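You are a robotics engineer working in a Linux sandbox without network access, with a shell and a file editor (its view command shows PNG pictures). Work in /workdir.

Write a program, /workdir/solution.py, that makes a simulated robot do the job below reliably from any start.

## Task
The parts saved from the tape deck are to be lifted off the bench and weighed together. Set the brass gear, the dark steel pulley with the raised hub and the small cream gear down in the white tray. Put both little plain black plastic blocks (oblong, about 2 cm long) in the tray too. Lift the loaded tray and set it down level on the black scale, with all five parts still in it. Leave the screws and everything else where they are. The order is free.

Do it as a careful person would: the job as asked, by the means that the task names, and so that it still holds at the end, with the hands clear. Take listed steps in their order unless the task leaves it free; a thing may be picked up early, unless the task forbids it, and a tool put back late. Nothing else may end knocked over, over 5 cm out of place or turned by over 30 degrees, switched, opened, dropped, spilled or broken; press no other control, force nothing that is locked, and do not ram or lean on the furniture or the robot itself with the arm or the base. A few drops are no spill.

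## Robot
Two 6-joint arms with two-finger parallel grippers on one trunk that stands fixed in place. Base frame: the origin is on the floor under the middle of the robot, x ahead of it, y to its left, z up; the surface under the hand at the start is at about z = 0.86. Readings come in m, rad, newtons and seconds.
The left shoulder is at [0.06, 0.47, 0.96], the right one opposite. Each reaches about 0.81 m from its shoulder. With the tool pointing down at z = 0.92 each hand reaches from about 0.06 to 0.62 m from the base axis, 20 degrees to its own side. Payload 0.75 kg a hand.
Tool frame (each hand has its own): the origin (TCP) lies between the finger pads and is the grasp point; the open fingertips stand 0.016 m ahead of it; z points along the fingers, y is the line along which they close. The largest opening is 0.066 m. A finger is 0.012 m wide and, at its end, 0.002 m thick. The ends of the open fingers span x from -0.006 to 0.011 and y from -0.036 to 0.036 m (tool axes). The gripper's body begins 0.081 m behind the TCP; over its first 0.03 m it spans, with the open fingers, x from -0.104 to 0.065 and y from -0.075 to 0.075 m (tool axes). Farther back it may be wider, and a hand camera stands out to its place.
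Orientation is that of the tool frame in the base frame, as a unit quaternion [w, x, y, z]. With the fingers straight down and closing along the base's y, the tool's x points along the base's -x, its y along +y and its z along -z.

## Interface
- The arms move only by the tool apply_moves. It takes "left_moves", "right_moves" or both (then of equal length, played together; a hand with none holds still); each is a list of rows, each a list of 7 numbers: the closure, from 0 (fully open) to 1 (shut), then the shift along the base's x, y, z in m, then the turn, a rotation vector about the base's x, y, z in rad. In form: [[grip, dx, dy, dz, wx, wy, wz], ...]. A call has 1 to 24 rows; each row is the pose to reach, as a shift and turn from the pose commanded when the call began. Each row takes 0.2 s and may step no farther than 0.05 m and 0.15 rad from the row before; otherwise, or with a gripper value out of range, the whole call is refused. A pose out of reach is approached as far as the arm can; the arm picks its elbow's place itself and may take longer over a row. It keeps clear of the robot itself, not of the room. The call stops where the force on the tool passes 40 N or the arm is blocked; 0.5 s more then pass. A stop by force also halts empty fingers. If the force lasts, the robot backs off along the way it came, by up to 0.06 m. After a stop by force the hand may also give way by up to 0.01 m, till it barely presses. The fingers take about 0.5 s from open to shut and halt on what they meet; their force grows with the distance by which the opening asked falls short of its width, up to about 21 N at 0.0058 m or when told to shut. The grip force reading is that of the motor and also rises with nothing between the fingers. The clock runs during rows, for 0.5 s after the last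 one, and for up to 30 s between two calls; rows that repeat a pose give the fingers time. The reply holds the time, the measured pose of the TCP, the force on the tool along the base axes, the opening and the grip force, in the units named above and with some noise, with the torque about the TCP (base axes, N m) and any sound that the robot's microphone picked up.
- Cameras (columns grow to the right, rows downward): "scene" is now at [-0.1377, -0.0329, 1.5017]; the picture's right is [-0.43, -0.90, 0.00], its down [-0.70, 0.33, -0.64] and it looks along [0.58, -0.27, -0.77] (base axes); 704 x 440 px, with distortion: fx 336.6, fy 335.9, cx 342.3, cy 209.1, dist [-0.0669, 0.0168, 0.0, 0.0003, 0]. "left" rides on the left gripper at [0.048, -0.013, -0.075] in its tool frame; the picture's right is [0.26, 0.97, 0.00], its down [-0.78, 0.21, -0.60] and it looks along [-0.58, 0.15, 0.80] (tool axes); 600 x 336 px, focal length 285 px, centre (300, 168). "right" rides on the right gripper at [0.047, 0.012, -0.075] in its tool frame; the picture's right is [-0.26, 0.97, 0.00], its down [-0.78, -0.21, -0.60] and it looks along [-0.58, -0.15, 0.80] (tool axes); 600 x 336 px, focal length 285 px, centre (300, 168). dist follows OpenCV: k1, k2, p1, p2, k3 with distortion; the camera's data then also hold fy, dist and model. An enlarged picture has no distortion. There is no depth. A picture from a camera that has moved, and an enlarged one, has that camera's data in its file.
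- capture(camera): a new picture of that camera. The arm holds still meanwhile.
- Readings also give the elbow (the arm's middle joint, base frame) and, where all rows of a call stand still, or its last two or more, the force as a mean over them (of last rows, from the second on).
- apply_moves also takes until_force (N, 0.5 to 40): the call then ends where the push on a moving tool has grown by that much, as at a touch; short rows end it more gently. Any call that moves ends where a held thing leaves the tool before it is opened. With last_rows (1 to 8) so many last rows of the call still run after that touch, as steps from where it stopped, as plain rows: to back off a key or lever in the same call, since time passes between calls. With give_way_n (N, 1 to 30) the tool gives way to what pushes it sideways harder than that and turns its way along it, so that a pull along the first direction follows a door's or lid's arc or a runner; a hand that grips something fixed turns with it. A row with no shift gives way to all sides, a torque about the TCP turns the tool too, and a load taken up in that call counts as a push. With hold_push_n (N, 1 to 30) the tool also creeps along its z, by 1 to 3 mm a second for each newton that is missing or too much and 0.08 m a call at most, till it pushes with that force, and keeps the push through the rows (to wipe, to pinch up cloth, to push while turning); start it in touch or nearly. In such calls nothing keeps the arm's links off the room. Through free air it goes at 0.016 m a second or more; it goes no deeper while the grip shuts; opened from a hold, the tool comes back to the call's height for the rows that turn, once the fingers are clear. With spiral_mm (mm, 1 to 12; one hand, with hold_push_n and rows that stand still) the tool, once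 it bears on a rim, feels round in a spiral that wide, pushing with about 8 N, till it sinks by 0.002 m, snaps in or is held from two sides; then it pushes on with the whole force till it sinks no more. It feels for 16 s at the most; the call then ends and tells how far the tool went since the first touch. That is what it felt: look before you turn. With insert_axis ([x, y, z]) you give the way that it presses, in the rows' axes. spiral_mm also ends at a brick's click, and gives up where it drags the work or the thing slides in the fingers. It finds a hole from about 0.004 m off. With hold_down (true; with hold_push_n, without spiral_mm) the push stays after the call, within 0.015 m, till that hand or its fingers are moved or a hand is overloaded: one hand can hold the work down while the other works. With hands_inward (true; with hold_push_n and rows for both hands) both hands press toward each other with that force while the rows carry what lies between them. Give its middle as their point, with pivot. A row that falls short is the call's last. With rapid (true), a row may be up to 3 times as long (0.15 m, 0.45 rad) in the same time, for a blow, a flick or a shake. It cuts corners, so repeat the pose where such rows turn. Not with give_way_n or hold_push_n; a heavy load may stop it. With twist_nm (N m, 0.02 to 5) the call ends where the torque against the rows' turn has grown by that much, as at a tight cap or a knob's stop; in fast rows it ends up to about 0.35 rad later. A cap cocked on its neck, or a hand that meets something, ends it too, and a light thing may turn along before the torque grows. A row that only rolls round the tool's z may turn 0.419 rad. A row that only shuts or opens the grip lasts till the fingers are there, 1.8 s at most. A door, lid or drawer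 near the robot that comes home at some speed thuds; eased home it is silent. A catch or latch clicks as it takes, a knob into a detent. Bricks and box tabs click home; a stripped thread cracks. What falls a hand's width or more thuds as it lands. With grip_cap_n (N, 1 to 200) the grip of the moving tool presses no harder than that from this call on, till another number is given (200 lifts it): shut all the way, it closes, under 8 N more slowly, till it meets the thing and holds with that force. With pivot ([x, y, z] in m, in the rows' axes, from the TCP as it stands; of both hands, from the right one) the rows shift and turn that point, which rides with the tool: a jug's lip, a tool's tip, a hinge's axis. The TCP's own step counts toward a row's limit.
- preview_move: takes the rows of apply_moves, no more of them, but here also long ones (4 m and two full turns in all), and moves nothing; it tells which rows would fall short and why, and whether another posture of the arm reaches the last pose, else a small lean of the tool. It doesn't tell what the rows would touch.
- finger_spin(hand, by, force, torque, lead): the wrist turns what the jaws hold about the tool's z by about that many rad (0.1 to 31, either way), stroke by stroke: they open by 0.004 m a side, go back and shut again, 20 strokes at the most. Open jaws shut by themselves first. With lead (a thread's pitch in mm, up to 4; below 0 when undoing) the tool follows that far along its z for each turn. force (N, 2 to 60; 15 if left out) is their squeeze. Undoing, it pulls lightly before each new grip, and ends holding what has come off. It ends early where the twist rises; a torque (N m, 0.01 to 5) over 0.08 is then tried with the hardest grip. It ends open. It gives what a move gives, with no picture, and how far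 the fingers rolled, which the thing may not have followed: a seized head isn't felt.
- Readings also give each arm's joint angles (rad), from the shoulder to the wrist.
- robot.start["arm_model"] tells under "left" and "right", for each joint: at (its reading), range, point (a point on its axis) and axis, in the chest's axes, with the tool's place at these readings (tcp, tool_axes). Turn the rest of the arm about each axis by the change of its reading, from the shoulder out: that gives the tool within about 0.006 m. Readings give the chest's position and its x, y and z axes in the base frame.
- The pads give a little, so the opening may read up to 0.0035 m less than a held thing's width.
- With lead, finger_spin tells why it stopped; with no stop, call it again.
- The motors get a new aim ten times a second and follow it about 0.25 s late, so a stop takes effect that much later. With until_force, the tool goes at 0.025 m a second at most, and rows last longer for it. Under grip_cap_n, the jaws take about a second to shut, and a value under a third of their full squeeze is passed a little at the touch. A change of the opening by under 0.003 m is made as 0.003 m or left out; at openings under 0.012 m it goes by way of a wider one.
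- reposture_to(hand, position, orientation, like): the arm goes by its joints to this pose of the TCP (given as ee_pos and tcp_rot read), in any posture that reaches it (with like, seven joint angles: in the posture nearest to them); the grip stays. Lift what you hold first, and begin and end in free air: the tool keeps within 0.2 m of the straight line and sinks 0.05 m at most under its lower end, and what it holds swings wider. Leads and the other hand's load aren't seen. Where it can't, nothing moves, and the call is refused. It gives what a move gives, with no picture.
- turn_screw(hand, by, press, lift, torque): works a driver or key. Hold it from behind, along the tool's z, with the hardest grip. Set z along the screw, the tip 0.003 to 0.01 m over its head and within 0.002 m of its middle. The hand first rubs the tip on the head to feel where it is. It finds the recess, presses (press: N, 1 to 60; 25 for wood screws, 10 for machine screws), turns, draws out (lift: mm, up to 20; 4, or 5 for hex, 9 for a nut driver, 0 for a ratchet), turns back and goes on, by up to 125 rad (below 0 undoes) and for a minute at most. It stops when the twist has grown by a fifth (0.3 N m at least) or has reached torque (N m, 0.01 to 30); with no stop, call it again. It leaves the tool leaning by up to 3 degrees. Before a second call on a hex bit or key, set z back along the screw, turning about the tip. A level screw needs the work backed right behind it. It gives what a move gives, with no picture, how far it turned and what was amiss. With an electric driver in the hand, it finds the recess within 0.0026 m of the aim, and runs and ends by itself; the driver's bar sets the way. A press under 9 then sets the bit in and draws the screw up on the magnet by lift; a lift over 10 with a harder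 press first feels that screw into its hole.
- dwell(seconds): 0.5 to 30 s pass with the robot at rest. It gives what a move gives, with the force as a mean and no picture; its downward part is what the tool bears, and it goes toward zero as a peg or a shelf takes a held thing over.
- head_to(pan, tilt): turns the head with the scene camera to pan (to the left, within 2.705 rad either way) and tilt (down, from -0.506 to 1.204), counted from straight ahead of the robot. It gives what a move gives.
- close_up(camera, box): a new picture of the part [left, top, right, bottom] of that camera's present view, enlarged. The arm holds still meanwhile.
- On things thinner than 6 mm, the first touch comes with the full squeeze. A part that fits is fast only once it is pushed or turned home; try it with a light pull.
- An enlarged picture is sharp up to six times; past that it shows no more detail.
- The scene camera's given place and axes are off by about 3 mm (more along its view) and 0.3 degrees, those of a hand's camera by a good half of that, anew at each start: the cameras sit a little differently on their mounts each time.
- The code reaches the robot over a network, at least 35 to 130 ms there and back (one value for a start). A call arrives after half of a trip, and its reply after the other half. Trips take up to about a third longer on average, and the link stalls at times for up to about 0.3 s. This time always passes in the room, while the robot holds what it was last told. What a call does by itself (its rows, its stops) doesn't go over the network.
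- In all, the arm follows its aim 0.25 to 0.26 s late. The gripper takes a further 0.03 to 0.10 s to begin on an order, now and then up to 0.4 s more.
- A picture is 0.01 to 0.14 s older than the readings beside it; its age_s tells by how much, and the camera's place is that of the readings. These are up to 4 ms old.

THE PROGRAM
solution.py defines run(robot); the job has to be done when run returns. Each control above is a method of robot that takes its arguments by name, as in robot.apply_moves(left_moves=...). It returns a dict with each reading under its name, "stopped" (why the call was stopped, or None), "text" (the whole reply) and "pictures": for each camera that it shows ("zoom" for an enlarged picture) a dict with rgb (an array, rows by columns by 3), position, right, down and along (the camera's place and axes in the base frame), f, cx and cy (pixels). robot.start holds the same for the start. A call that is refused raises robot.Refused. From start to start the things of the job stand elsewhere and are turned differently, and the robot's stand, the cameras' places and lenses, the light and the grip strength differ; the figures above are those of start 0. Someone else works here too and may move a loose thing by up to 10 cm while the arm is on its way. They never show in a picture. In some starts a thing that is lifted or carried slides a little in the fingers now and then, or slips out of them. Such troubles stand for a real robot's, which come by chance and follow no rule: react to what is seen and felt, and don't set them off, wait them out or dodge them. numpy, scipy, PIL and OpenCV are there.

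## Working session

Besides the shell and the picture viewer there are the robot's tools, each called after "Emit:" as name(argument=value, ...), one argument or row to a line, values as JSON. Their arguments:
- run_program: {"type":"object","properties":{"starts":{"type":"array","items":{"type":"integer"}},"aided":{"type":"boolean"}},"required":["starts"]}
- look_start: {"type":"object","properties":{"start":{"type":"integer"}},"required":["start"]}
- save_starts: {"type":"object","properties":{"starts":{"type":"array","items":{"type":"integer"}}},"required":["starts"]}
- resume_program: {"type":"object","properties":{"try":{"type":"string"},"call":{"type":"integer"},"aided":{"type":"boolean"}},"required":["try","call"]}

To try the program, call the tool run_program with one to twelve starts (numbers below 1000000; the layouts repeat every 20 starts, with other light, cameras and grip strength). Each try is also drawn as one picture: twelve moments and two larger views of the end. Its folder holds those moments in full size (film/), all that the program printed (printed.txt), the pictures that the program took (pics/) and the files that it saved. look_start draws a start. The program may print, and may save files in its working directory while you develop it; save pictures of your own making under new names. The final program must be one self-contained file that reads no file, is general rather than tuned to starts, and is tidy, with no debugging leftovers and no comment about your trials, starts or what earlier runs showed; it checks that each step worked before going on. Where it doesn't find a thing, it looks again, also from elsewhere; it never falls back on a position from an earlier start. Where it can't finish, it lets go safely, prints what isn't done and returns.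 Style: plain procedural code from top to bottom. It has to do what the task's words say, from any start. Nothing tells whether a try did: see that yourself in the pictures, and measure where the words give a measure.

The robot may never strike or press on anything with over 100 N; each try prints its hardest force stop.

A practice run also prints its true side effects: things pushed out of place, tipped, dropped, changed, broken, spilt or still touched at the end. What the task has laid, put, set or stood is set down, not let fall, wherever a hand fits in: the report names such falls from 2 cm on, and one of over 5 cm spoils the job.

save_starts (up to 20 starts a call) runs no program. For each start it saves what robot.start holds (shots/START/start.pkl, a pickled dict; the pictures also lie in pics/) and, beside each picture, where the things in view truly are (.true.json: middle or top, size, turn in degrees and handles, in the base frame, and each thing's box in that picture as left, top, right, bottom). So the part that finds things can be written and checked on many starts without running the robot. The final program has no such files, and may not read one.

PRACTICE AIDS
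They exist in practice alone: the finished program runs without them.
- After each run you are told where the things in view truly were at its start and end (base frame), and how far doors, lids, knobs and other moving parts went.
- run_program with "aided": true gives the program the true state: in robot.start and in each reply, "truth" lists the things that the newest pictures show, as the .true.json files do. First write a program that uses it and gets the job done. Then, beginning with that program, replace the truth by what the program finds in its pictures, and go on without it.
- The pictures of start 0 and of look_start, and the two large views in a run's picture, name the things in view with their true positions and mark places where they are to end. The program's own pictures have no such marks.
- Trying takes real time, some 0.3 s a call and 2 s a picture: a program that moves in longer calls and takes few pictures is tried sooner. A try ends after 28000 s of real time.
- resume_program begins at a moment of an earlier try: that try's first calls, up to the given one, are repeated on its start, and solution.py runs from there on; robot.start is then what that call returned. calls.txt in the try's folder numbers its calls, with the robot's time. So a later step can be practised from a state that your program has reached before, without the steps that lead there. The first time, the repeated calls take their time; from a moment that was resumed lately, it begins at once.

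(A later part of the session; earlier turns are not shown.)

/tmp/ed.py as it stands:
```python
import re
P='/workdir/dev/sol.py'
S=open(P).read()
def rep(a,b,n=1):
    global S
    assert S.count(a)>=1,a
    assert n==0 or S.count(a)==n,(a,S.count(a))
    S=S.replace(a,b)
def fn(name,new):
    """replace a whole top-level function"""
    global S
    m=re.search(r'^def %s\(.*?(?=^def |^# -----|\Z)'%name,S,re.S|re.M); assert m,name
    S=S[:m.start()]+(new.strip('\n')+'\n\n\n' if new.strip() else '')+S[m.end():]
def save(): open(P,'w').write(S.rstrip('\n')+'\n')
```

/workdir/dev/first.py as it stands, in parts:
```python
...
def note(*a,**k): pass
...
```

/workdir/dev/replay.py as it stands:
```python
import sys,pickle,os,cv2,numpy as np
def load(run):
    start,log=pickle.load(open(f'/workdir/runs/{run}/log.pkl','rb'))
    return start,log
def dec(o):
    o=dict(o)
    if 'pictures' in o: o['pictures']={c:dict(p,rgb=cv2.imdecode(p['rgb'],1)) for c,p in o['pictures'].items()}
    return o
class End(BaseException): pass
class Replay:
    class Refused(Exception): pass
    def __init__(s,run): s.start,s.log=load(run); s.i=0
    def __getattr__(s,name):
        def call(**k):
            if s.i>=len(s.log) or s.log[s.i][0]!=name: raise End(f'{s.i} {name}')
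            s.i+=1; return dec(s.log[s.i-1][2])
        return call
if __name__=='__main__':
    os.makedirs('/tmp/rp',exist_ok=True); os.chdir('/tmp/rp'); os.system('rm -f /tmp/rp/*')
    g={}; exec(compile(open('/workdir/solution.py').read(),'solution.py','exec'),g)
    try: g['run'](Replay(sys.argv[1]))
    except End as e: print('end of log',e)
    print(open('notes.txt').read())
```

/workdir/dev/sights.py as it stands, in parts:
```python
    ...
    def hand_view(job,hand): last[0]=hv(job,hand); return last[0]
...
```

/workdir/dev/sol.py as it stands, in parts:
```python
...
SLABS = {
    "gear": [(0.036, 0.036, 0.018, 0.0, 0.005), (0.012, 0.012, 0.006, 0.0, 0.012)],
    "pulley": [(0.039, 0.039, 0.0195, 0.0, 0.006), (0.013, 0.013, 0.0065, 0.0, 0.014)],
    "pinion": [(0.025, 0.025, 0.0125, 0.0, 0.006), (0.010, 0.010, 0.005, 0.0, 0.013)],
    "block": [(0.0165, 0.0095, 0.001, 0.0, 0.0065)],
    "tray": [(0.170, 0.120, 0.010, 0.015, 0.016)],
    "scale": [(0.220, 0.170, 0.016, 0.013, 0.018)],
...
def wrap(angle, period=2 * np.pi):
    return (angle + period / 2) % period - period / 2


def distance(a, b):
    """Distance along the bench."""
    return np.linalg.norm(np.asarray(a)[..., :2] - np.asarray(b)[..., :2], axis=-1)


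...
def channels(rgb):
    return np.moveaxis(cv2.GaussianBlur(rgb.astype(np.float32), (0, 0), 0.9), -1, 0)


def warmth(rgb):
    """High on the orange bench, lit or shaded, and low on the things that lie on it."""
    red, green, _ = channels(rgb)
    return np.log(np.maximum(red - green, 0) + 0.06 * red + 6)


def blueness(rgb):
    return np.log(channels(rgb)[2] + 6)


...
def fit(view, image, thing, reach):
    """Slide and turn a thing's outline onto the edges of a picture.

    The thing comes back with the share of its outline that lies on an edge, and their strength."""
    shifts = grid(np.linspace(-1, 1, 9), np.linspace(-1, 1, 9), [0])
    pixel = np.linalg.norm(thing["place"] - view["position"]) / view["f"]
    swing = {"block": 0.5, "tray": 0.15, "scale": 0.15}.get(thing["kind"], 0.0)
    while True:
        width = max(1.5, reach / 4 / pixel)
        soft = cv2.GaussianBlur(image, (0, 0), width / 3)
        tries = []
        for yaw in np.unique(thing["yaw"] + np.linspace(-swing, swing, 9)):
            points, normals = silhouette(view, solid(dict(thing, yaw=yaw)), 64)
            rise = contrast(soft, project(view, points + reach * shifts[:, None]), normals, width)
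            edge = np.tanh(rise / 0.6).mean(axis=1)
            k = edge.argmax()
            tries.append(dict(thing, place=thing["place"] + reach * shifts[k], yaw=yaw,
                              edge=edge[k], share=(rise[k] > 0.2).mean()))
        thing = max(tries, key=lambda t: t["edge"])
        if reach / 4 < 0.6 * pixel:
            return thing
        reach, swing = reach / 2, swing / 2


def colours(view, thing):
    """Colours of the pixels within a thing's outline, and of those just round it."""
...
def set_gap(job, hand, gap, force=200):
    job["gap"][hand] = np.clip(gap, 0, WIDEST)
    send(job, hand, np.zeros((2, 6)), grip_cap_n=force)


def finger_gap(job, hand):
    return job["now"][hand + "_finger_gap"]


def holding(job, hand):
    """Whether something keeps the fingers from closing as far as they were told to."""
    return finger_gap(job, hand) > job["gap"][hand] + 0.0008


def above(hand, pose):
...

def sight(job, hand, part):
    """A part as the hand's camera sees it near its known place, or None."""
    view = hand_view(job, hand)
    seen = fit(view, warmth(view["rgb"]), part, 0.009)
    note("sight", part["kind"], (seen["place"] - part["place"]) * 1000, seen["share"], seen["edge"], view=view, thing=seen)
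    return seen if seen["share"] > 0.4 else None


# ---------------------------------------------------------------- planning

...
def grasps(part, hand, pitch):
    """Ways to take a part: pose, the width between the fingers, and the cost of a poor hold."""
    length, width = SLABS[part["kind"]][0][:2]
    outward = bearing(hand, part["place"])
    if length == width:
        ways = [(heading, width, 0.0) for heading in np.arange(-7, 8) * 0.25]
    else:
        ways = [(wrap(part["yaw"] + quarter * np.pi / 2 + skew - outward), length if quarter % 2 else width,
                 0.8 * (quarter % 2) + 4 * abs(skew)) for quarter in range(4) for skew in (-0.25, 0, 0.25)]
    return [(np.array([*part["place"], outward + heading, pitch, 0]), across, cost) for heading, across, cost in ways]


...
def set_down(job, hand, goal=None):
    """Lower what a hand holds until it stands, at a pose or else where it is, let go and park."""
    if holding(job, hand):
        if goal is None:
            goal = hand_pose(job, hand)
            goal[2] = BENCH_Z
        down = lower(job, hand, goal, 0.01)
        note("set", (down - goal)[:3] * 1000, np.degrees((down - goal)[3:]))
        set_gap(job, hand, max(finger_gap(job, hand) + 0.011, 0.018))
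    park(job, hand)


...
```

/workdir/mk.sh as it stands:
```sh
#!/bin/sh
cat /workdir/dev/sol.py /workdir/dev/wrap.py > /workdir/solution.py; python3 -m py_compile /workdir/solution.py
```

```bash
cd /workdir && ls dev/sights | wc -l; cat > /tmp/s1.py <<'E'
import sys,glob,collections; sys.path.insert(0,'/workdir/dev')
from replay import *
exec(open('/workdir/dev/sol.py').read())
np.set_printoptions(suppress=True,linewidth=200,precision=2)
NM={'gear':'brass gear','pulley':'drive pulley','pinion':'nylon pinion','block':'catch block'}
SLABS['slim']=[(0.0155,0.0075,0.001,0,0.0058)]
R=collections.defaultdict(list)
def hue(c): r,g,b=np.median(c,0); return (r-g)/(r+g+10)
def yel(c): r,g,b=np.median(c,0); return (r-b)/(r+b+10)
_solid=solid
def solid(t): return _solid(dict(t,kind=t.get('shape',t['kind'])))
for f in sorted(glob.glob('/workdir/dev/sights/*.pkl')):
    for r,i,v,part,pose,T in pickle.load(open(f,'rb')):
        v=dict(v,rgb=cv2.imdecode(v['rgb'],1)); im=warmth(v['rgb'])
        T=[t for t in T if t['name']==NM[part['kind']] and distance(t['centre'],part['place'])<0.022]
        a=fit(v,im,part,0.009); name=part['kind']; row=[]
        if name=='block':
            b=fit(v,im,dict(part,shape='slim'),0.009); c=max((a,b),key=lambda t:t['edge'])
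            if T:
                t=min(T,key=lambda t:distance(t['centre'],part['place'])); name+='%d'%round(t['size'][1]*1000)
                row=[abs(np.degrees(wrap(x['yaw']-np.radians(t['yaw']),np.pi))) for x in (a,b,c)]+[distance(a['place'],b['place'])*1000]
        else: b=c=a
        w,ar=colours(v,c)
        R[name if T else 'absent'].append([a['share'],c['share'],a['edge'],c['edge'],hue(w)/hue(ar)]+row)
print('share share2 edge edge2 hue | yaw errs a b c, dpos')
for k,v in R.items():
    v=np.array(v); print(k,len(v)); 
    for q in (0,.05,.5,.95,1): print('   ',np.quantile(v,q,axis=0))
E
python3 /tmp/s1.py
```

```text
12
share share2 edge edge2 hue | yaw errs a b c, dpos
pulley 17
    [0.61 0.61 0.45 0.45 0.14]
    [0.62 0.62 0.52 0.52 0.16]
    [0.81 0.81 0.61 0.61 0.28]
    [1.   1.   0.79 0.79 0.51]
    [1.   1.   0.82 0.82 0.64]
gear 16
    [0.42 0.42 0.31 0.31 0.49]
    [0.42 0.42 0.33 0.33 0.51]
    [0.62 0.62 0.42 0.42 0.94]
    [0.75 0.75 0.49 0.49 1.13]
    [0.77 0.77 0.5  0.5  1.25]
pinion 17
    [0.58 0.58 0.37 0.37 0.26]
    [0.62 0.62 0.37 0.37 0.3 ]
    [0.88 0.88 0.6  0.6  0.46]
    [1.   1.   0.77 0.77 0.68]
    [1.   1.   0.77 0.77 0.7 ]
block12 103
    [0.36 0.55 0.33 0.46 0.17 0.   0.06 0.06 0.14]
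    [0.39 0.61 0.37 0.5  0.32 0.26 0.19 0.19 0.42]
    [0.69 0.84 0.52 0.63 0.61 3.55 3.76 3.58 1.41]
    [ 0.89  0.97  0.69  0.81  0.96 11.56  9.97  9.97  2.84]
    [ 0.94  1.    0.74  0.91  1.13 44.71 13.81 13.81  4.85]
block9 97
    [0.44 0.69 0.37 0.53 0.06 0.15 0.04 0.04 0.14]
    [0.5  0.78 0.41 0.58 0.31 0.24 0.12 0.12 0.14]
    [0.69 0.95 0.5  0.69 0.52 4.27 1.27 1.27 0.7 ]
    [ 0.92  1.    0.62  0.84  0.73 10.77  5.1   5.1   1.64]
    [ 0.98  1.    0.71  0.89  1.17 13.05  8.69  8.69  3.42]
absent 4
    [0.02 0.02 0.1  0.1  1.01]
    [0.03 0.03 0.1  0.1  1.03]
    [0.16 0.18 0.14 0.15 1.21]
    [0.35 0.47 0.19 0.25 1.27]
    [0.38 0.52 0.2  0.27 1.27]
```

```bash
cd /workdir && cat > /tmp/s2.py <<'E'
exec(open('/tmp/s1.py').read().split("for f in sorted")[0])
rng=np.random.default_rng(0)
def hue_im(rgb):
    r,g,b=channels(rgb); return np.log(np.maximum(r-g,0)/(r+g+10)+0.05)
def bright(rgb): return np.log(channels(rgb)[0]+6)
IM={'warm':warmth,'w+b':lambda x:warmth(x)+blueness(x),'hue':hue_im,'w+hue':lambda x:warmth(x)+hue_im(x)}
n=0
for f in sorted(glob.glob('/workdir/dev/sights/*.pkl')):
    for r,i,v,part,pose,T in pickle.load(open(f,'rb')):
        if not [t for t in T if t['name']==NM[part['kind']] and distance(t['centre'],part['place'])<0.022]: continue
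        if part['kind']=='block':
            part['shape']='slim'; n+=1
            if n%4: continue
        v=dict(v,rgb=cv2.imdecode(v['rgb'],1))
        for nm,fn in IM.items():
            im=fn(v['rgb']); a=fit(v,im,part,0.009); R[part['kind'],nm,'in'].append(a['edge'])
            if pose[2]>0.88:
                # absent: the same kind on pictures where the prior is displaced
                for d in (0.035,0.05):
                    ang=pose[3]+np.pi+rng.uniform(-1.6,1.6); p=dict(part,place=part['place']+d*np.array([np.cos(ang),np.sin(ang),0]))
                    b=fit(v,im,p,0.009)
                    if distance(b['place'],a['place'])>0.006: R[part['kind'],nm,'out'].append(b['edge'])
            for k in ('gear','pulley','pinion'):
                if part['kind']=='block' and pose[2]>0.88 and n%8==0: R[k,nm,'blk'].append(fit(v,im,dict(part,kind=k,shape=k),0.009)['edge'])
for k in NM:
    for nm in IM: print(k,nm,'in',np.quantile(R[k,nm,'in'],[0,.1,.5]),'out',np.quantile(R[k,nm,'out']+R[k,nm,'blk'],[.5,.9,1]))
E
python3 /tmp/s2.py
```

```text
gear warm in [0.31 0.35 0.42] out [0.08 0.13 0.18]
gear w+b in [0.42 0.49 0.56] out [0.12 0.23 0.37]
gear hue in [0.09 0.15 0.24] out [0.05 0.13 0.15]
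gear w+hue in [0.38 0.43 0.47] out [0.09 0.15 0.18]
pulley warm in [0.45 0.54 0.61] out [0.07 0.13 0.16]
pulley w+b in [0.36 0.4  0.58] out [0.08 0.18 0.3 ]
pulley hue in [0.42 0.44 0.54] out [0.06 0.09 0.1 ]
pulley w+hue in [0.67 0.68 0.83] out [0.07 0.14 0.18]
pinion warm in [0.37 0.4  0.6 ] out [0.07 0.18 0.2 ]
pinion w+b in [0.34 0.36 0.52] out [0.11 0.3  0.39]
pinion hue in [0.29 0.35 0.43] out [0.04 0.14 0.14]
pinion w+hue in [0.61 0.63 0.76] out [0.05 0.19 0.23]
block warm in [0.49 0.53 0.66] out [0.1  0.22 0.28]
block w+b in [0.49 0.61 0.81] out [0.13 0.34 0.48]
block hue in [0.15 0.28 0.39] out [0.04 0.11 0.15]
block w+hue in [0.48 0.6  0.73] out [0.06 0.17 0.2 ]
```

```bash
cd /workdir && python3 - <<'E'
exec(open('/tmp/ed.py').read())
rep('''    "tray": [(0.170''','''    "block body": [(0.0155, 0.0075, 0.001, 0.0, 0.0058)],
    "tray": [(0.170''')
rep('''def blueness(rgb):''','''def orangeness(rgb):
    """Like warmth, but the same in light and in shade."""
    red, green, _ = channels(rgb)
    return np.log(np.maximum(red - green, 0) / (red + green + 10) + 0.05)


def blueness(rgb):''')
rep('''    swing = {"block": 0.5, "tray": 0.15, "scale": 0.15}.get(thing["kind"], 0.0)
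''','''    length, width = SLABS[thing["kind"]][0][:2]
    swing = 0.0 if length == width else 0.15 if width > 0.1 else 0.5
''')
rep('''        width = max(1.5, reach / 4 / pixel)
        soft = cv2.GaussianBlur(image, (0, 0), width / 3)''','''        span = max(1.5, reach / 4 / pixel)
        soft = cv2.GaussianBlur(image, (0, 0), span / 3)''')
rep('''shifts[:, None]), normals, width)''','''shifts[:, None]), normals, span)''')
fn('sight','''
def sight(job, hand, part):
    """A part as the hand's camera sees it near its known place, or None."""
    view = hand_view(job, hand)
    shape = dict(part, kind="block body") if part["kind"] == "block" else part
    seen = fit(view, warmth(view["rgb"]) + orangeness(view["rgb"]), shape, 0.009)
    note("sight", part["kind"], (seen["place"] - part["place"]) * 1000, seen["edge"], view=view, thing=seen)
    return dict(seen, kind=part["kind"]) if seen["edge"] > 0.3 else None
''')
fn('holding','''
def holding(job, hand):
    """Whether the fingers press on something that keeps them from closing as far as they were told to."""
    return finger_gap(job, hand) > job["gap"][hand] + 0.0008 and job["now"][hand + "_gripper_force"] > 1.5
''')
rep('''        note("set", (down - goal)[:3] * 1000, np.degrees((down - goal)[3:]))
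        set_gap(job, hand, max(finger_gap(job, hand) + 0.011, 0.018))
''','''        note("set", (down - goal)[:3] * 1000, np.degrees((down - goal)[3:]))
    set_gap(job, hand, max(finger_gap(job, hand) + 0.011, 0.018))
''')
rep('''                 0.8 * (quarter % 2) + 4 * abs(skew)) for''','''                 (4 * pitch ** 2 if quarter % 2 else 0.8) + 5 * abs(skew))
                for''')
save()
E
./mk.sh; python3 - <<'E'
import re,glob,cv2,numpy as np
F=[]
for f in sorted(glob.glob('/workdir/runs/009_*/notes.txt')):
    for l in open(f):
        m=re.match(r'\[(\d+)\] in tray (\w+) (\S+)',l)
        if m and ((m[2]=='pulley' and .25<float(m[3])<.62) or (m[2]=='block' and .15<float(m[3])<.55) or (m[2]=='pinion' and .2<float(m[3])<.66)):
            F.append((f[:-9]+'v%03d_tray.jpg'%int(m[1]),'%s %s %s %.2f'%(f[-13:-10],m[1],m[2],float(m[3]))))
print([x[1] for x in F])
seen=set(); ims=[]
for p,t in F:
    k=t.split(); k=(k[0],k[2])
    if k in seen: continue
    seen.add(k); im=cv2.imread(p)[70:370,150:550].copy(); cv2.putText(im,t,(4,20),0,.6,(255,255,0),2); ims.append(im)
ims=ims[:8]
while len(ims)%4: ims.append(ims[0]*0)
cv2.imwrite('/tmp/t.png',np.vstack([np.hstack(ims[i:i+4]) for i in range(0,len(ims),4)]))
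E
```

```text
['210 67 pulley 0.44', '210 67 pinion 0.62', '210 67 block 0.33', '210 118 pulley 0.45', '210 118 pinion 0.63', '210 118 block 0.34', '210 169 pulley 0.56', '210 169 pinion 0.65', '210 169 block 0.32', '210 213 pulley 0.55', '210 213 pinion 0.64', '210 213 block 0.31', '210 257 pulley 0.55', '210 257 pinion 0.63', '210 299 pulley 0.62', '218 437 block 0.28', '219 66 block 0.17', '219 66 block 0.17', '219 167 block 0.18', '219 167 block 0.18', '219 390 block 0.19']
```

```bash
cd /workdir; wc -l dev/sol.py; cat mk.sh; sed -n 1,420p dev/sol.py
```

```text
1102 dev/sol.py
#!/bin/sh
cat /workdir/dev/sol.py /workdir/dev/wrap.py > /workdir/solution.py; python3 -m py_compile /workdir/solution.py
"""Put the five tape deck parts in the white tray and set the loaded tray on the black scale.

A thing is a dict of kind, place (the middle of its underside) and yaw.
A pose of a hand is x, y, z of the point between the fingertips, then heading, pitch and roll:
with all three at zero the fingers point down and close along y, and pitch leans them ahead.
"""
import cv2
import numpy as np
from scipy import ndimage
from scipy.optimize import least_squares
from scipy.spatial.transform import Rotation

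BENCH_Z = 0.86
UP = np.array([0.0, 0.0, 1.0])

# Every thing is a stack of rounded slabs: (length, width, corner radius, bottom, top).
SLABS = {
    "gear": [(0.036, 0.036, 0.018, 0.0, 0.005), (0.012, 0.012, 0.006, 0.0, 0.012)],
    "pulley": [(0.039, 0.039, 0.0195, 0.0, 0.006), (0.013, 0.013, 0.0065, 0.0, 0.014)],
    "pinion": [(0.025, 0.025, 0.0125, 0.0, 0.006), (0.010, 0.010, 0.005, 0.0, 0.013)],
    "block": [(0.0165, 0.0095, 0.001, 0.0, 0.0065)],
    "block body": [(0.0155, 0.0075, 0.001, 0.0, 0.0058)],
    "tray": [(0.170, 0.120, 0.010, 0.015, 0.016)],
    "scale": [(0.220, 0.170, 0.016, 0.013, 0.018)],
}
WANTED = {"pulley": 1, "gear": 1, "pinion": 1, "block": 2}
TRAY_FLOOR = 0.004
TRAY_HEIGHT = SLABS["tray"][0][4]
SCALE_HEIGHT = SLABS["scale"][0][4]

# The top view of the bench: its near right corner, its size in cells, and the size of a cell.
MAP_ORIGIN = np.array([0.12, -0.70])
MAP_CELLS = (640, 1160)
CELL = 0.001
MAP_Z = BENCH_Z + 0.003
HEAD_POSES = [(-0.12, 0.88), (0.15, 0.80), (-0.40, 0.95)]

SHOULDER = {"left": np.array([0.06, 0.47, 0.96]), "right": np.array([0.06, -0.47, 0.96])}
PARKED = {"left": np.array([0.26, 0.48, 1.07, 0, 0, 0]), "right": np.array([0.26, -0.50, 1.07, 0, 0, 0])}
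WIDEST = 0.066
TIP_TO_WRIST = 0.216
WRIST_REACH = 0.572
WRIST_SWING = 1.9
PITCHES = (0.0, 0.2, 0.35, 0.5, 0.62)
CLEAR = 0.016
HOVER = 0.032
TRANSIT = 0.11
GENTLE = 6
TRAY_GAP = 0.028
TRAY_LIFT = 0.042

# Outlines of the right hand's open fingertips as its camera sees them, in the tool frame.
FINGERTIPS = np.array([[(5.3, -45.0, 16), (7.8, -33.2, 16), (-1.5, -33.2, 16), (-8.9, -38.4, 16)],
                       [(-6.6, 35.3, 16), (-1.5, 33.2, 16), (7.8, 33.2, 16), (4.9, 43.2, 16)]]) / 1000


# ---------------------------------------------------------------- geometry

def turn(angle):
    return Rotation.from_rotvec(np.multiply.outer(angle, UP)).as_matrix()


def wrap(angle, period=2 * np.pi):
    return (angle + period / 2) % period - period / 2


def distance(a, b):
    """Distance along the bench."""
    return np.linalg.norm(np.asarray(a)[..., :2] - np.asarray(b)[..., :2], axis=-1)


def solid(thing):
    """Corner points of a thing."""
    angles = (np.arange(32) + 0.5) * np.pi / 16
    ring = np.column_stack([np.cos(angles), np.sin(angles)])
    points = []
    for length, width, radius, bottom, top in SLABS[thing["kind"]]:
        flat = np.sign(ring) * [length / 2 - radius, width / 2 - radius] + radius * ring
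        points += [np.column_stack([flat, np.full(32, z)]) for z in (bottom, top)]
    return np.vstack(points) @ turn(thing["yaw"]).T + thing["place"]


def outside(thing, points):
    """How far points lie outside a thing's footprint; below zero within it."""
    length, width, radius = SLABS[thing["kind"]][0][:3]
    local = (points[..., :2] - thing["place"][:2]) @ turn(thing["yaw"])[:2, :2]
    beyond = np.abs(local) - [length / 2 - radius, width / 2 - radius]
    return np.linalg.norm(np.maximum(beyond, 0), axis=-1) + np.minimum(beyond.max(axis=-1), 0) - radius


def apart(a, b):
    """How far the corners of a thing lie apart in two of its poses."""
    return distance(solid(a), solid(b)).max()


def carried_along(thing, old, new):
    """A thing that lay on another, once that one has moved."""
    swing = new["yaw"] - old["yaw"]
    return dict(thing, place=new["place"] + turn(swing) @ (thing["place"] - old["place"]), yaw=thing["yaw"] + swing)


def count_of(things, kind):
    return sum(thing["kind"] == kind for thing in things)


def grid(*axes):
    """All combinations of the values of some axes, one to a row."""
    return np.stack(np.meshgrid(*axes, indexing="ij"), -1).reshape(-1, len(axes))


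def map_points(z):
    cells = np.stack(np.meshgrid(*map(np.arange, MAP_CELLS), indexing="ij"), -1)
    return np.dstack([MAP_ORIGIN + CELL * cells, np.full(MAP_CELLS, z)])


def map_value(layer, points):
    cells = np.clip(np.round((points[..., :2] - MAP_ORIGIN) / CELL).astype(int), 0, np.array(MAP_CELLS) - 1)
    return layer[cells[..., 0], cells[..., 1]]


def room_from(mask):
    """A map of the distance to the nearest marked cell."""
    return cv2.distanceTransform(np.uint8(~mask), cv2.DIST_L2, 5) * CELL


def disc(radius):
    size = 2 * int(radius / CELL) + 1
    return cv2.getStructuringElement(cv2.MORPH_ELLIPSE, (size, size))


# ---------------------------------------------------------------- pictures

def camera_axes(view):
    return np.column_stack([view["right"], view["down"], view["along"]])


def project(view, points):
    local = (points - view["position"]) @ camera_axes(view)
    return view["f"] * local[..., :2] / np.maximum(local[..., 2:], 0.005) + [view["cx"], view["cy"]]


def margin(view, pixels):
    """Distance of pixels from the border of a picture."""
    size = np.array(view["rgb"].shape[1::-1]) - 1
    return np.minimum(pixels, size - pixels).min(axis=-1)


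def channels(rgb):
    return np.moveaxis(cv2.GaussianBlur(rgb.astype(np.float32), (0, 0), 0.9), -1, 0)


def warmth(rgb):
    """High on the orange bench, lit or shaded, and low on the things that lie on it."""
    red, green, _ = channels(rgb)
    return np.log(np.maximum(red - green, 0) + 0.06 * red + 6)


def orangeness(rgb):
    """Like warmth, but the same in light and in shade."""
    red, green, _ = channels(rgb)
    return np.log(np.maximum(red - green, 0) / (red + green + 10) + 0.05)


def blueness(rgb):
    return np.log(channels(rgb)[2] + 6)


def silhouette(view, points, count):
    """Points spread along the outline of a convex solid, and the outward normals in the picture."""
    pixels = project(view, points)
    order = cv2.convexHull(pixels.astype(np.float32), returnPoints=False)[:, 0]
    order = np.append(order, order[0])
    along = np.append(0, np.cumsum(np.linalg.norm(np.diff(points[order], axis=0), axis=1)))
    marks = (np.arange(count) + 0.5) * along[-1] / count
    spread = np.column_stack([np.interp(marks, along, points[order, k]) for k in range(3)])
    return spread, normals_of(np.diff(pixels[order], axis=0)[np.searchsorted(along, marks) - 1])


def normals_of(tangents):
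    return tangents[:, ::-1] * [1, -1] / np.linalg.norm(tangents, axis=1, keepdims=True)


def contrast(image, pixels, normals, width):
    """How much the image rises from just inside to just outside an outline."""
    inner, outer = (ndimage.map_coordinates(image, [p[..., 1], p[..., 0]], order=1, cval=np.nan)
                    for p in (pixels - width * normals, pixels + width * normals))
    return np.nan_to_num(outer - inner)


def fit(view, image, thing, reach):
    """Slide and turn a thing's outline onto the edges of a picture.

    The thing comes back with the share of its outline that lies on an edge, and their strength."""
    shifts = grid(np.linspace(-1, 1, 9), np.linspace(-1, 1, 9), [0])
    pixel = np.linalg.norm(thing["place"] - view["position"]) / view["f"]
    length, width = SLABS[thing["kind"]][0][:2]
    swing = 0.0 if length == width else 0.15 if width > 0.1 else 0.5
    while True:
        span = max(1.5, reach / 4 / pixel)
        soft = cv2.GaussianBlur(image, (0, 0), span / 3)
        tries = []
        for yaw in np.unique(thing["yaw"] + np.linspace(-swing, swing, 9)):
            points, normals = silhouette(view, solid(dict(thing, yaw=yaw)), 64)
            rise = contrast(soft, project(view, points + reach * shifts[:, None]), normals, span)
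            edge = np.tanh(rise / 0.6).mean(axis=1)
            k = edge.argmax()
            tries.append(dict(thing, place=thing["place"] + reach * shifts[k], yaw=yaw,
                              edge=edge[k], share=(rise[k] > 0.2).mean()))
        thing = max(tries, key=lambda t: t["edge"])
        if reach / 4 < 0.6 * pixel:
            return thing
        reach, swing = reach / 2, swing / 2


def colours(view, thing):
    """Colours of the pixels within a thing's outline, and of those just round it."""
    mask = np.ones(view["rgb"].shape[:2], np.uint8)
    cv2.fillConvexPoly(mask, cv2.convexHull(np.int32(np.round(project(view, solid(thing))))), 0)
    pixel = np.linalg.norm(thing["place"] - view["position"]) / view["f"]
    off = cv2.distanceTransform(mask, cv2.DIST_L2, 3) * pixel
    within = cv2.erode(1 - mask, np.ones((3, 3))) > 0
    return view["rgb"][within] + 1.0, view["rgb"][(off > 0.0025) & (off < 0.006)] + 1.0


def top_view(views, z):
    """Pictures laid flat on a level plane; rows run along x."""
    points = map_points(z)
    flat, depth = np.zeros(MAP_CELLS + (3,), np.uint8), np.zeros(MAP_CELLS)
    for view in views:
        pixels = project(view, points).astype(np.float32)
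        inside = margin(view, pixels)
        better = inside > depth
        flat[better] = cv2.remap(view["rgb"], pixels, None, cv2.INTER_LINEAR)[better]
        depth[better] = inside[better]
    return flat


def dips(image, size, full):
    """From 0 to 1: how far the image dips under its surroundings, in spots smaller than size."""
    around = cv2.morphologyEx(cv2.GaussianBlur(image, (0, 0), 1.2), cv2.MORPH_CLOSE, np.ones((size, size)))
    return np.clip((around - image - 0.15) / full, 0, 1)


def candidates(likeness, kind, z, count):
    """The things of a kind whose footprints fit a likeness map best."""
    length, width = SLABS[kind][0][:2]
    shrink, steps = (4, 18) if width > 0.1 else (1, 1 if length == width else 8)
    small = cv2.blur(likeness.astype(np.float32), (shrink, shrink))[::shrink, ::shrink]
    cell = CELL * shrink
    half = int(0.75 * np.hypot(length, width) / cell) + 3
    cells = grid(*[np.arange(-half, half + 1)] * 2).reshape(2 * half + 1, -1, 2)
    yaws, scores = np.arange(steps) * np.pi / steps, []
    for yaw in yaws:
        off = outside({"kind": kind, "place": np.zeros(3), "yaw": yaw}, cell * cells)
        core, ring = off <= 0, (off > 0.002) & (off <= 0.005 + width / 12)
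        scores.append(cv2.filter2D(small, -1, core / core.sum() - ring / ring.sum()))
    best = np.max(scores, axis=0)
    peaks = np.argwhere(best == ndimage.maximum_filter(best, int(1.5 * width / cell)))
    peaks = peaks[np.argsort(-best[tuple(peaks.T)])[:count]]
    return [{"kind": kind, "place": np.append(MAP_ORIGIN + cell * np.array([i, j]), z),
             "yaw": yaws[np.argmax([s[i, j] for s in scores])], "like": best[i, j]} for i, j in peaks]


# ---------------------------------------------------------------- the scene camera

def aim_head(job, pan, tilt):
    job["now"] = job["robot"].head_to(pan=pan, tilt=tilt)
    job["wide"] = job["robot"].capture(camera="scene")["pictures"]["scene"]


def close_up(job, middle, width):
    """An enlarged picture of the scene, so many pixels wide, about a pixel."""
    size = np.array(job["wide"]["rgb"].shape[1::-1])
    half = size * min(width / size[0], 1) / 2
    middle = np.clip(middle, half, size - half)
    box = [int(v) for v in np.concatenate([middle - half, middle + half])]
    return job["robot"].close_up(camera="scene", box=box)["pictures"]["zoom"]


def look_at(job, place, radius):
    wide = job["wide"]
    span = radius * wide["f"] / ((place - wide["position"]) @ wide["along"])
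    return close_up(job, project(wide, place), 2.7 * span)


def look_over_bench(job):
    """Enlarged pictures that together cover the bench within the arms' reach."""
    wide = job["wide"]
    width = 0.72 * wide["f"]
    half = np.array([0.5, 0.31]) * width
    pixels = project(wide, grid([0.17, 0.73], [-0.62, 0.43], [BENCH_Z]))
    low = np.maximum(pixels.min(axis=0), 0) + half
    high = np.minimum(pixels.max(axis=0), wide["rgb"].shape[1::-1]) - half
    counts = np.ceil(np.maximum(high - low, 0) / (2 * half - 28)).astype(int) + 1
    return [close_up(job, middle, width) for middle in grid(*map(np.linspace, low, high, counts))]


def bench_colour(flat):
    red, green, blue = channels(flat)
    return np.median(flat[(red > 1.25 * green) & (green > 1.2 * blue) & (red > 60)], axis=0)


def find_large(job, kind, flat):
    """Where the white tray or the black scale may be in a top view, the best match first."""
    red, green, blue = channels(flat)
    bench = job["bench"]
    pale = (blue + 4) / (red + 4) > 1.6 * bench[2] / bench[0]
    if kind == "tray":
        likeness = pale * np.clip(green / bench[1] - 0.2, 0, 1)
    else:
        likeness = pale & (red < 0.33 * bench[0]) & (flat.max(axis=-1) > 0)
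    return [thing for thing in candidates(likeness, kind, BENCH_Z, 2) if thing["like"] > 0.25]


def refine_large(view, thing, reach):
    if thing["kind"] == "scale":
        return fit(view, warmth(view["rgb"]), thing, reach)
    on_bench = thing["place"][2] < MAP_Z
    return fit(view, on_bench * warmth(view["rgb"]) - blueness(view["rgb"]), thing, reach)


def display_end(flat, scale):
    """The scale, turned so that its x runs away from the display and the button."""
    patch = grid(np.linspace(0.07, 0.09, 5), np.linspace(-0.02, 0.02, 9), [0]) @ turn(scale["yaw"]).T
    ahead, behind = (map_value(flat[..., 1], scale["place"] + side * patch).mean() for side in (1, -1))
    return dict(scale, yaw=scale["yaw"] + np.pi * (ahead > behind))


def looks_right(part, view, bench, newcomer):
    """Whether an outline holds the colour of its kind and has bare bench round it.

    Less is asked of a newcomer, which lies where the bench was bare at first."""
    within, around = colours(view, part)
    if len(within) < 10 or len(around) < 10:
        return False
    own, (red, green, blue) = np.median(within, axis=0), np.median(around, axis=0)
    warm = around[:, 0] - around[:, 1]
    part["clear"] = (warm > 0.55 * np.quantile(warm, 0.7)).mean()
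    if not 0.10 < (red - green) / (red + green) < 0.36 or (green - blue) / (green + blue) < 0.13:
        return False
    yellow = (own[1] - own[2]) / (own[1] + own[2] + 10)
    light = np.quantile(within[:, 1], 0.75)
    grace = 0.2 * newcomer
    merit = part["like"] + part["share"] + part["clear"] + 2 * grace
    return {"gear": merit > 2.55 and yellow > 0.27,
            "pulley": merit > 2.6 and yellow < 0.24 and part["edge"] + grace > 0.73,
            "pinion": merit > 2.6 and light > 0.47 * red,
            "block": merit > 2.68 and part["like"] + grace > 0.82 and light < 0.35 * bench[0]}[part["kind"]]


def failed_grasps(job, part):
    return [grasp for grasp in job["failed"] if distance(grasp, part["place"]) < 0.012]


def find_loose(job, views, flat):
    """Add to the job the parts still to be fetched that lie on the bench in some pictures."""
    warm, bench, loose = warmth(flat), bench_colour(flat), job["loose"]
    large, small = dips(warm, 51, 0.5), dips(warm, 21, 0.7)
    images = [warmth(view["rgb"]) for view in views]
    for kind in WANTED:
        wanted = WANTED[kind] - min(count_of(job["loaded"], kind), count_of(job["fetched"], kind))
        found = []
        for part in candidates(small if kind == "block" else large, kind, BENCH_Z, 14 if kind == "block" else 6):
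            k = np.argmax([margin(view, project(view, part["place"])) for view in views])
            part = fit(views[k], images[k], part, 0.004)
            if looks_right(part, views[k], bench, map_value(job["bare"], part["place"])):
                found.append(part)
        for part in sorted(found, key=lambda p: -(p["like"] + p["edge"] + p["clear"])):
            if (count_of(loose, kind) < wanted and len(failed_grasps(job, part)) < 4
                    and all(outside(other, part["place"]) > 0.003 for other in loose + [job["tray"]])):
                loose.append(part)


def find_loaded(view, tray):
    """The parts that lie in the tray."""
    floor = tray["place"][2] + TRAY_FLOOR
    flat, points = top_view([view], floor + 0.004), map_points(floor)
    _, green, blue = channels(flat) + 5
    free = outside(tray, points) < -0.005
    dark = dips(blueness(flat), 51, 1.0) * free
    filled = ndimage.binary_fill_holes(cv2.morphologyEx(np.uint8(dark > 0.05), cv2.MORPH_CLOSE, disc(0.002)))
    loaded = []
    for kind, likeness, least in (("gear", green > 1.4 * blue, 0.4), ("pulley", filled, 0.5),
                                  ("pinion", filled, 0.45), ("block", dark > 0.85, 0.3), ("block", dark > 0.85, 0.3)):
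        part = candidates(likeness & free, kind, floor, 1)[0]
        note("in tray", kind, part["like"])
        if part["like"] > least:
            loaded.append(part)
            free &= outside(part, points) > 0.004
    return loaded


def shadow_of(job, thing, grow):
    """The cells of the top view that a thing covers as the scene camera sees it."""
    eye, points = job["wide"]["position"], solid(thing)
    flat = eye + (points - eye) * (MAP_Z - eye[2]) / (points[:, 2:] - eye[2])
    cells = np.round((np.vstack([flat, points])[:, :2] - MAP_ORIGIN) / CELL).astype(np.int32)
    mask = cv2.fillConvexPoly(np.zeros(MAP_CELLS, np.uint8), cv2.convexHull(cells[:, ::-1].copy()), 1)
    return cv2.dilate(mask, disc(grow)) > 0


def map_marks(job):
    """Mark what is not bare bench, and find the bench's near edge."""
    red, green, blue = channels(job["flat"]) + 4
    bench = job["bench"]
    hue = (red - green) / (red + green) / ((bench[0] - bench[1]) / (bench[0] + bench[1]))
    yellow = (green - blue) / (green + blue) / ((bench[1] - bench[2]) / (bench[1] + bench[2]))
    odd = (hue < 0.6) | (hue > 1.9) | (yellow < 0.4)
    job["marks"] = odd | (dips(warmth(job["flat"]), 21, 0.5) > 0.7)
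    job["bench_edge"] = MAP_ORIGIN[0] + CELL * np.argmax(odd.mean(axis=1) < 0.5)
    job.setdefault("bare", room_from(job["marks"]) > 0.008)


def map_clutter(job):
    """Mark the things that are no part of the job; bulky ones count as tall."""
    clutter = job["marks"] & (map_points(MAP_Z)[..., 0] > job["bench_edge"] + 0.012)
    for thing in [job["tray"], job["scale"]] + job["loose"]:
        clutter &= ~shadow_of(job, thing, 0.006)
    bulk = cv2.morphologyEx(np.uint8(clutter), cv2.MORPH_CLOSE, disc(0.003))
    bulk = cv2.morphologyEx(bulk, cv2.MORPH_OPEN, disc(0.022))
```

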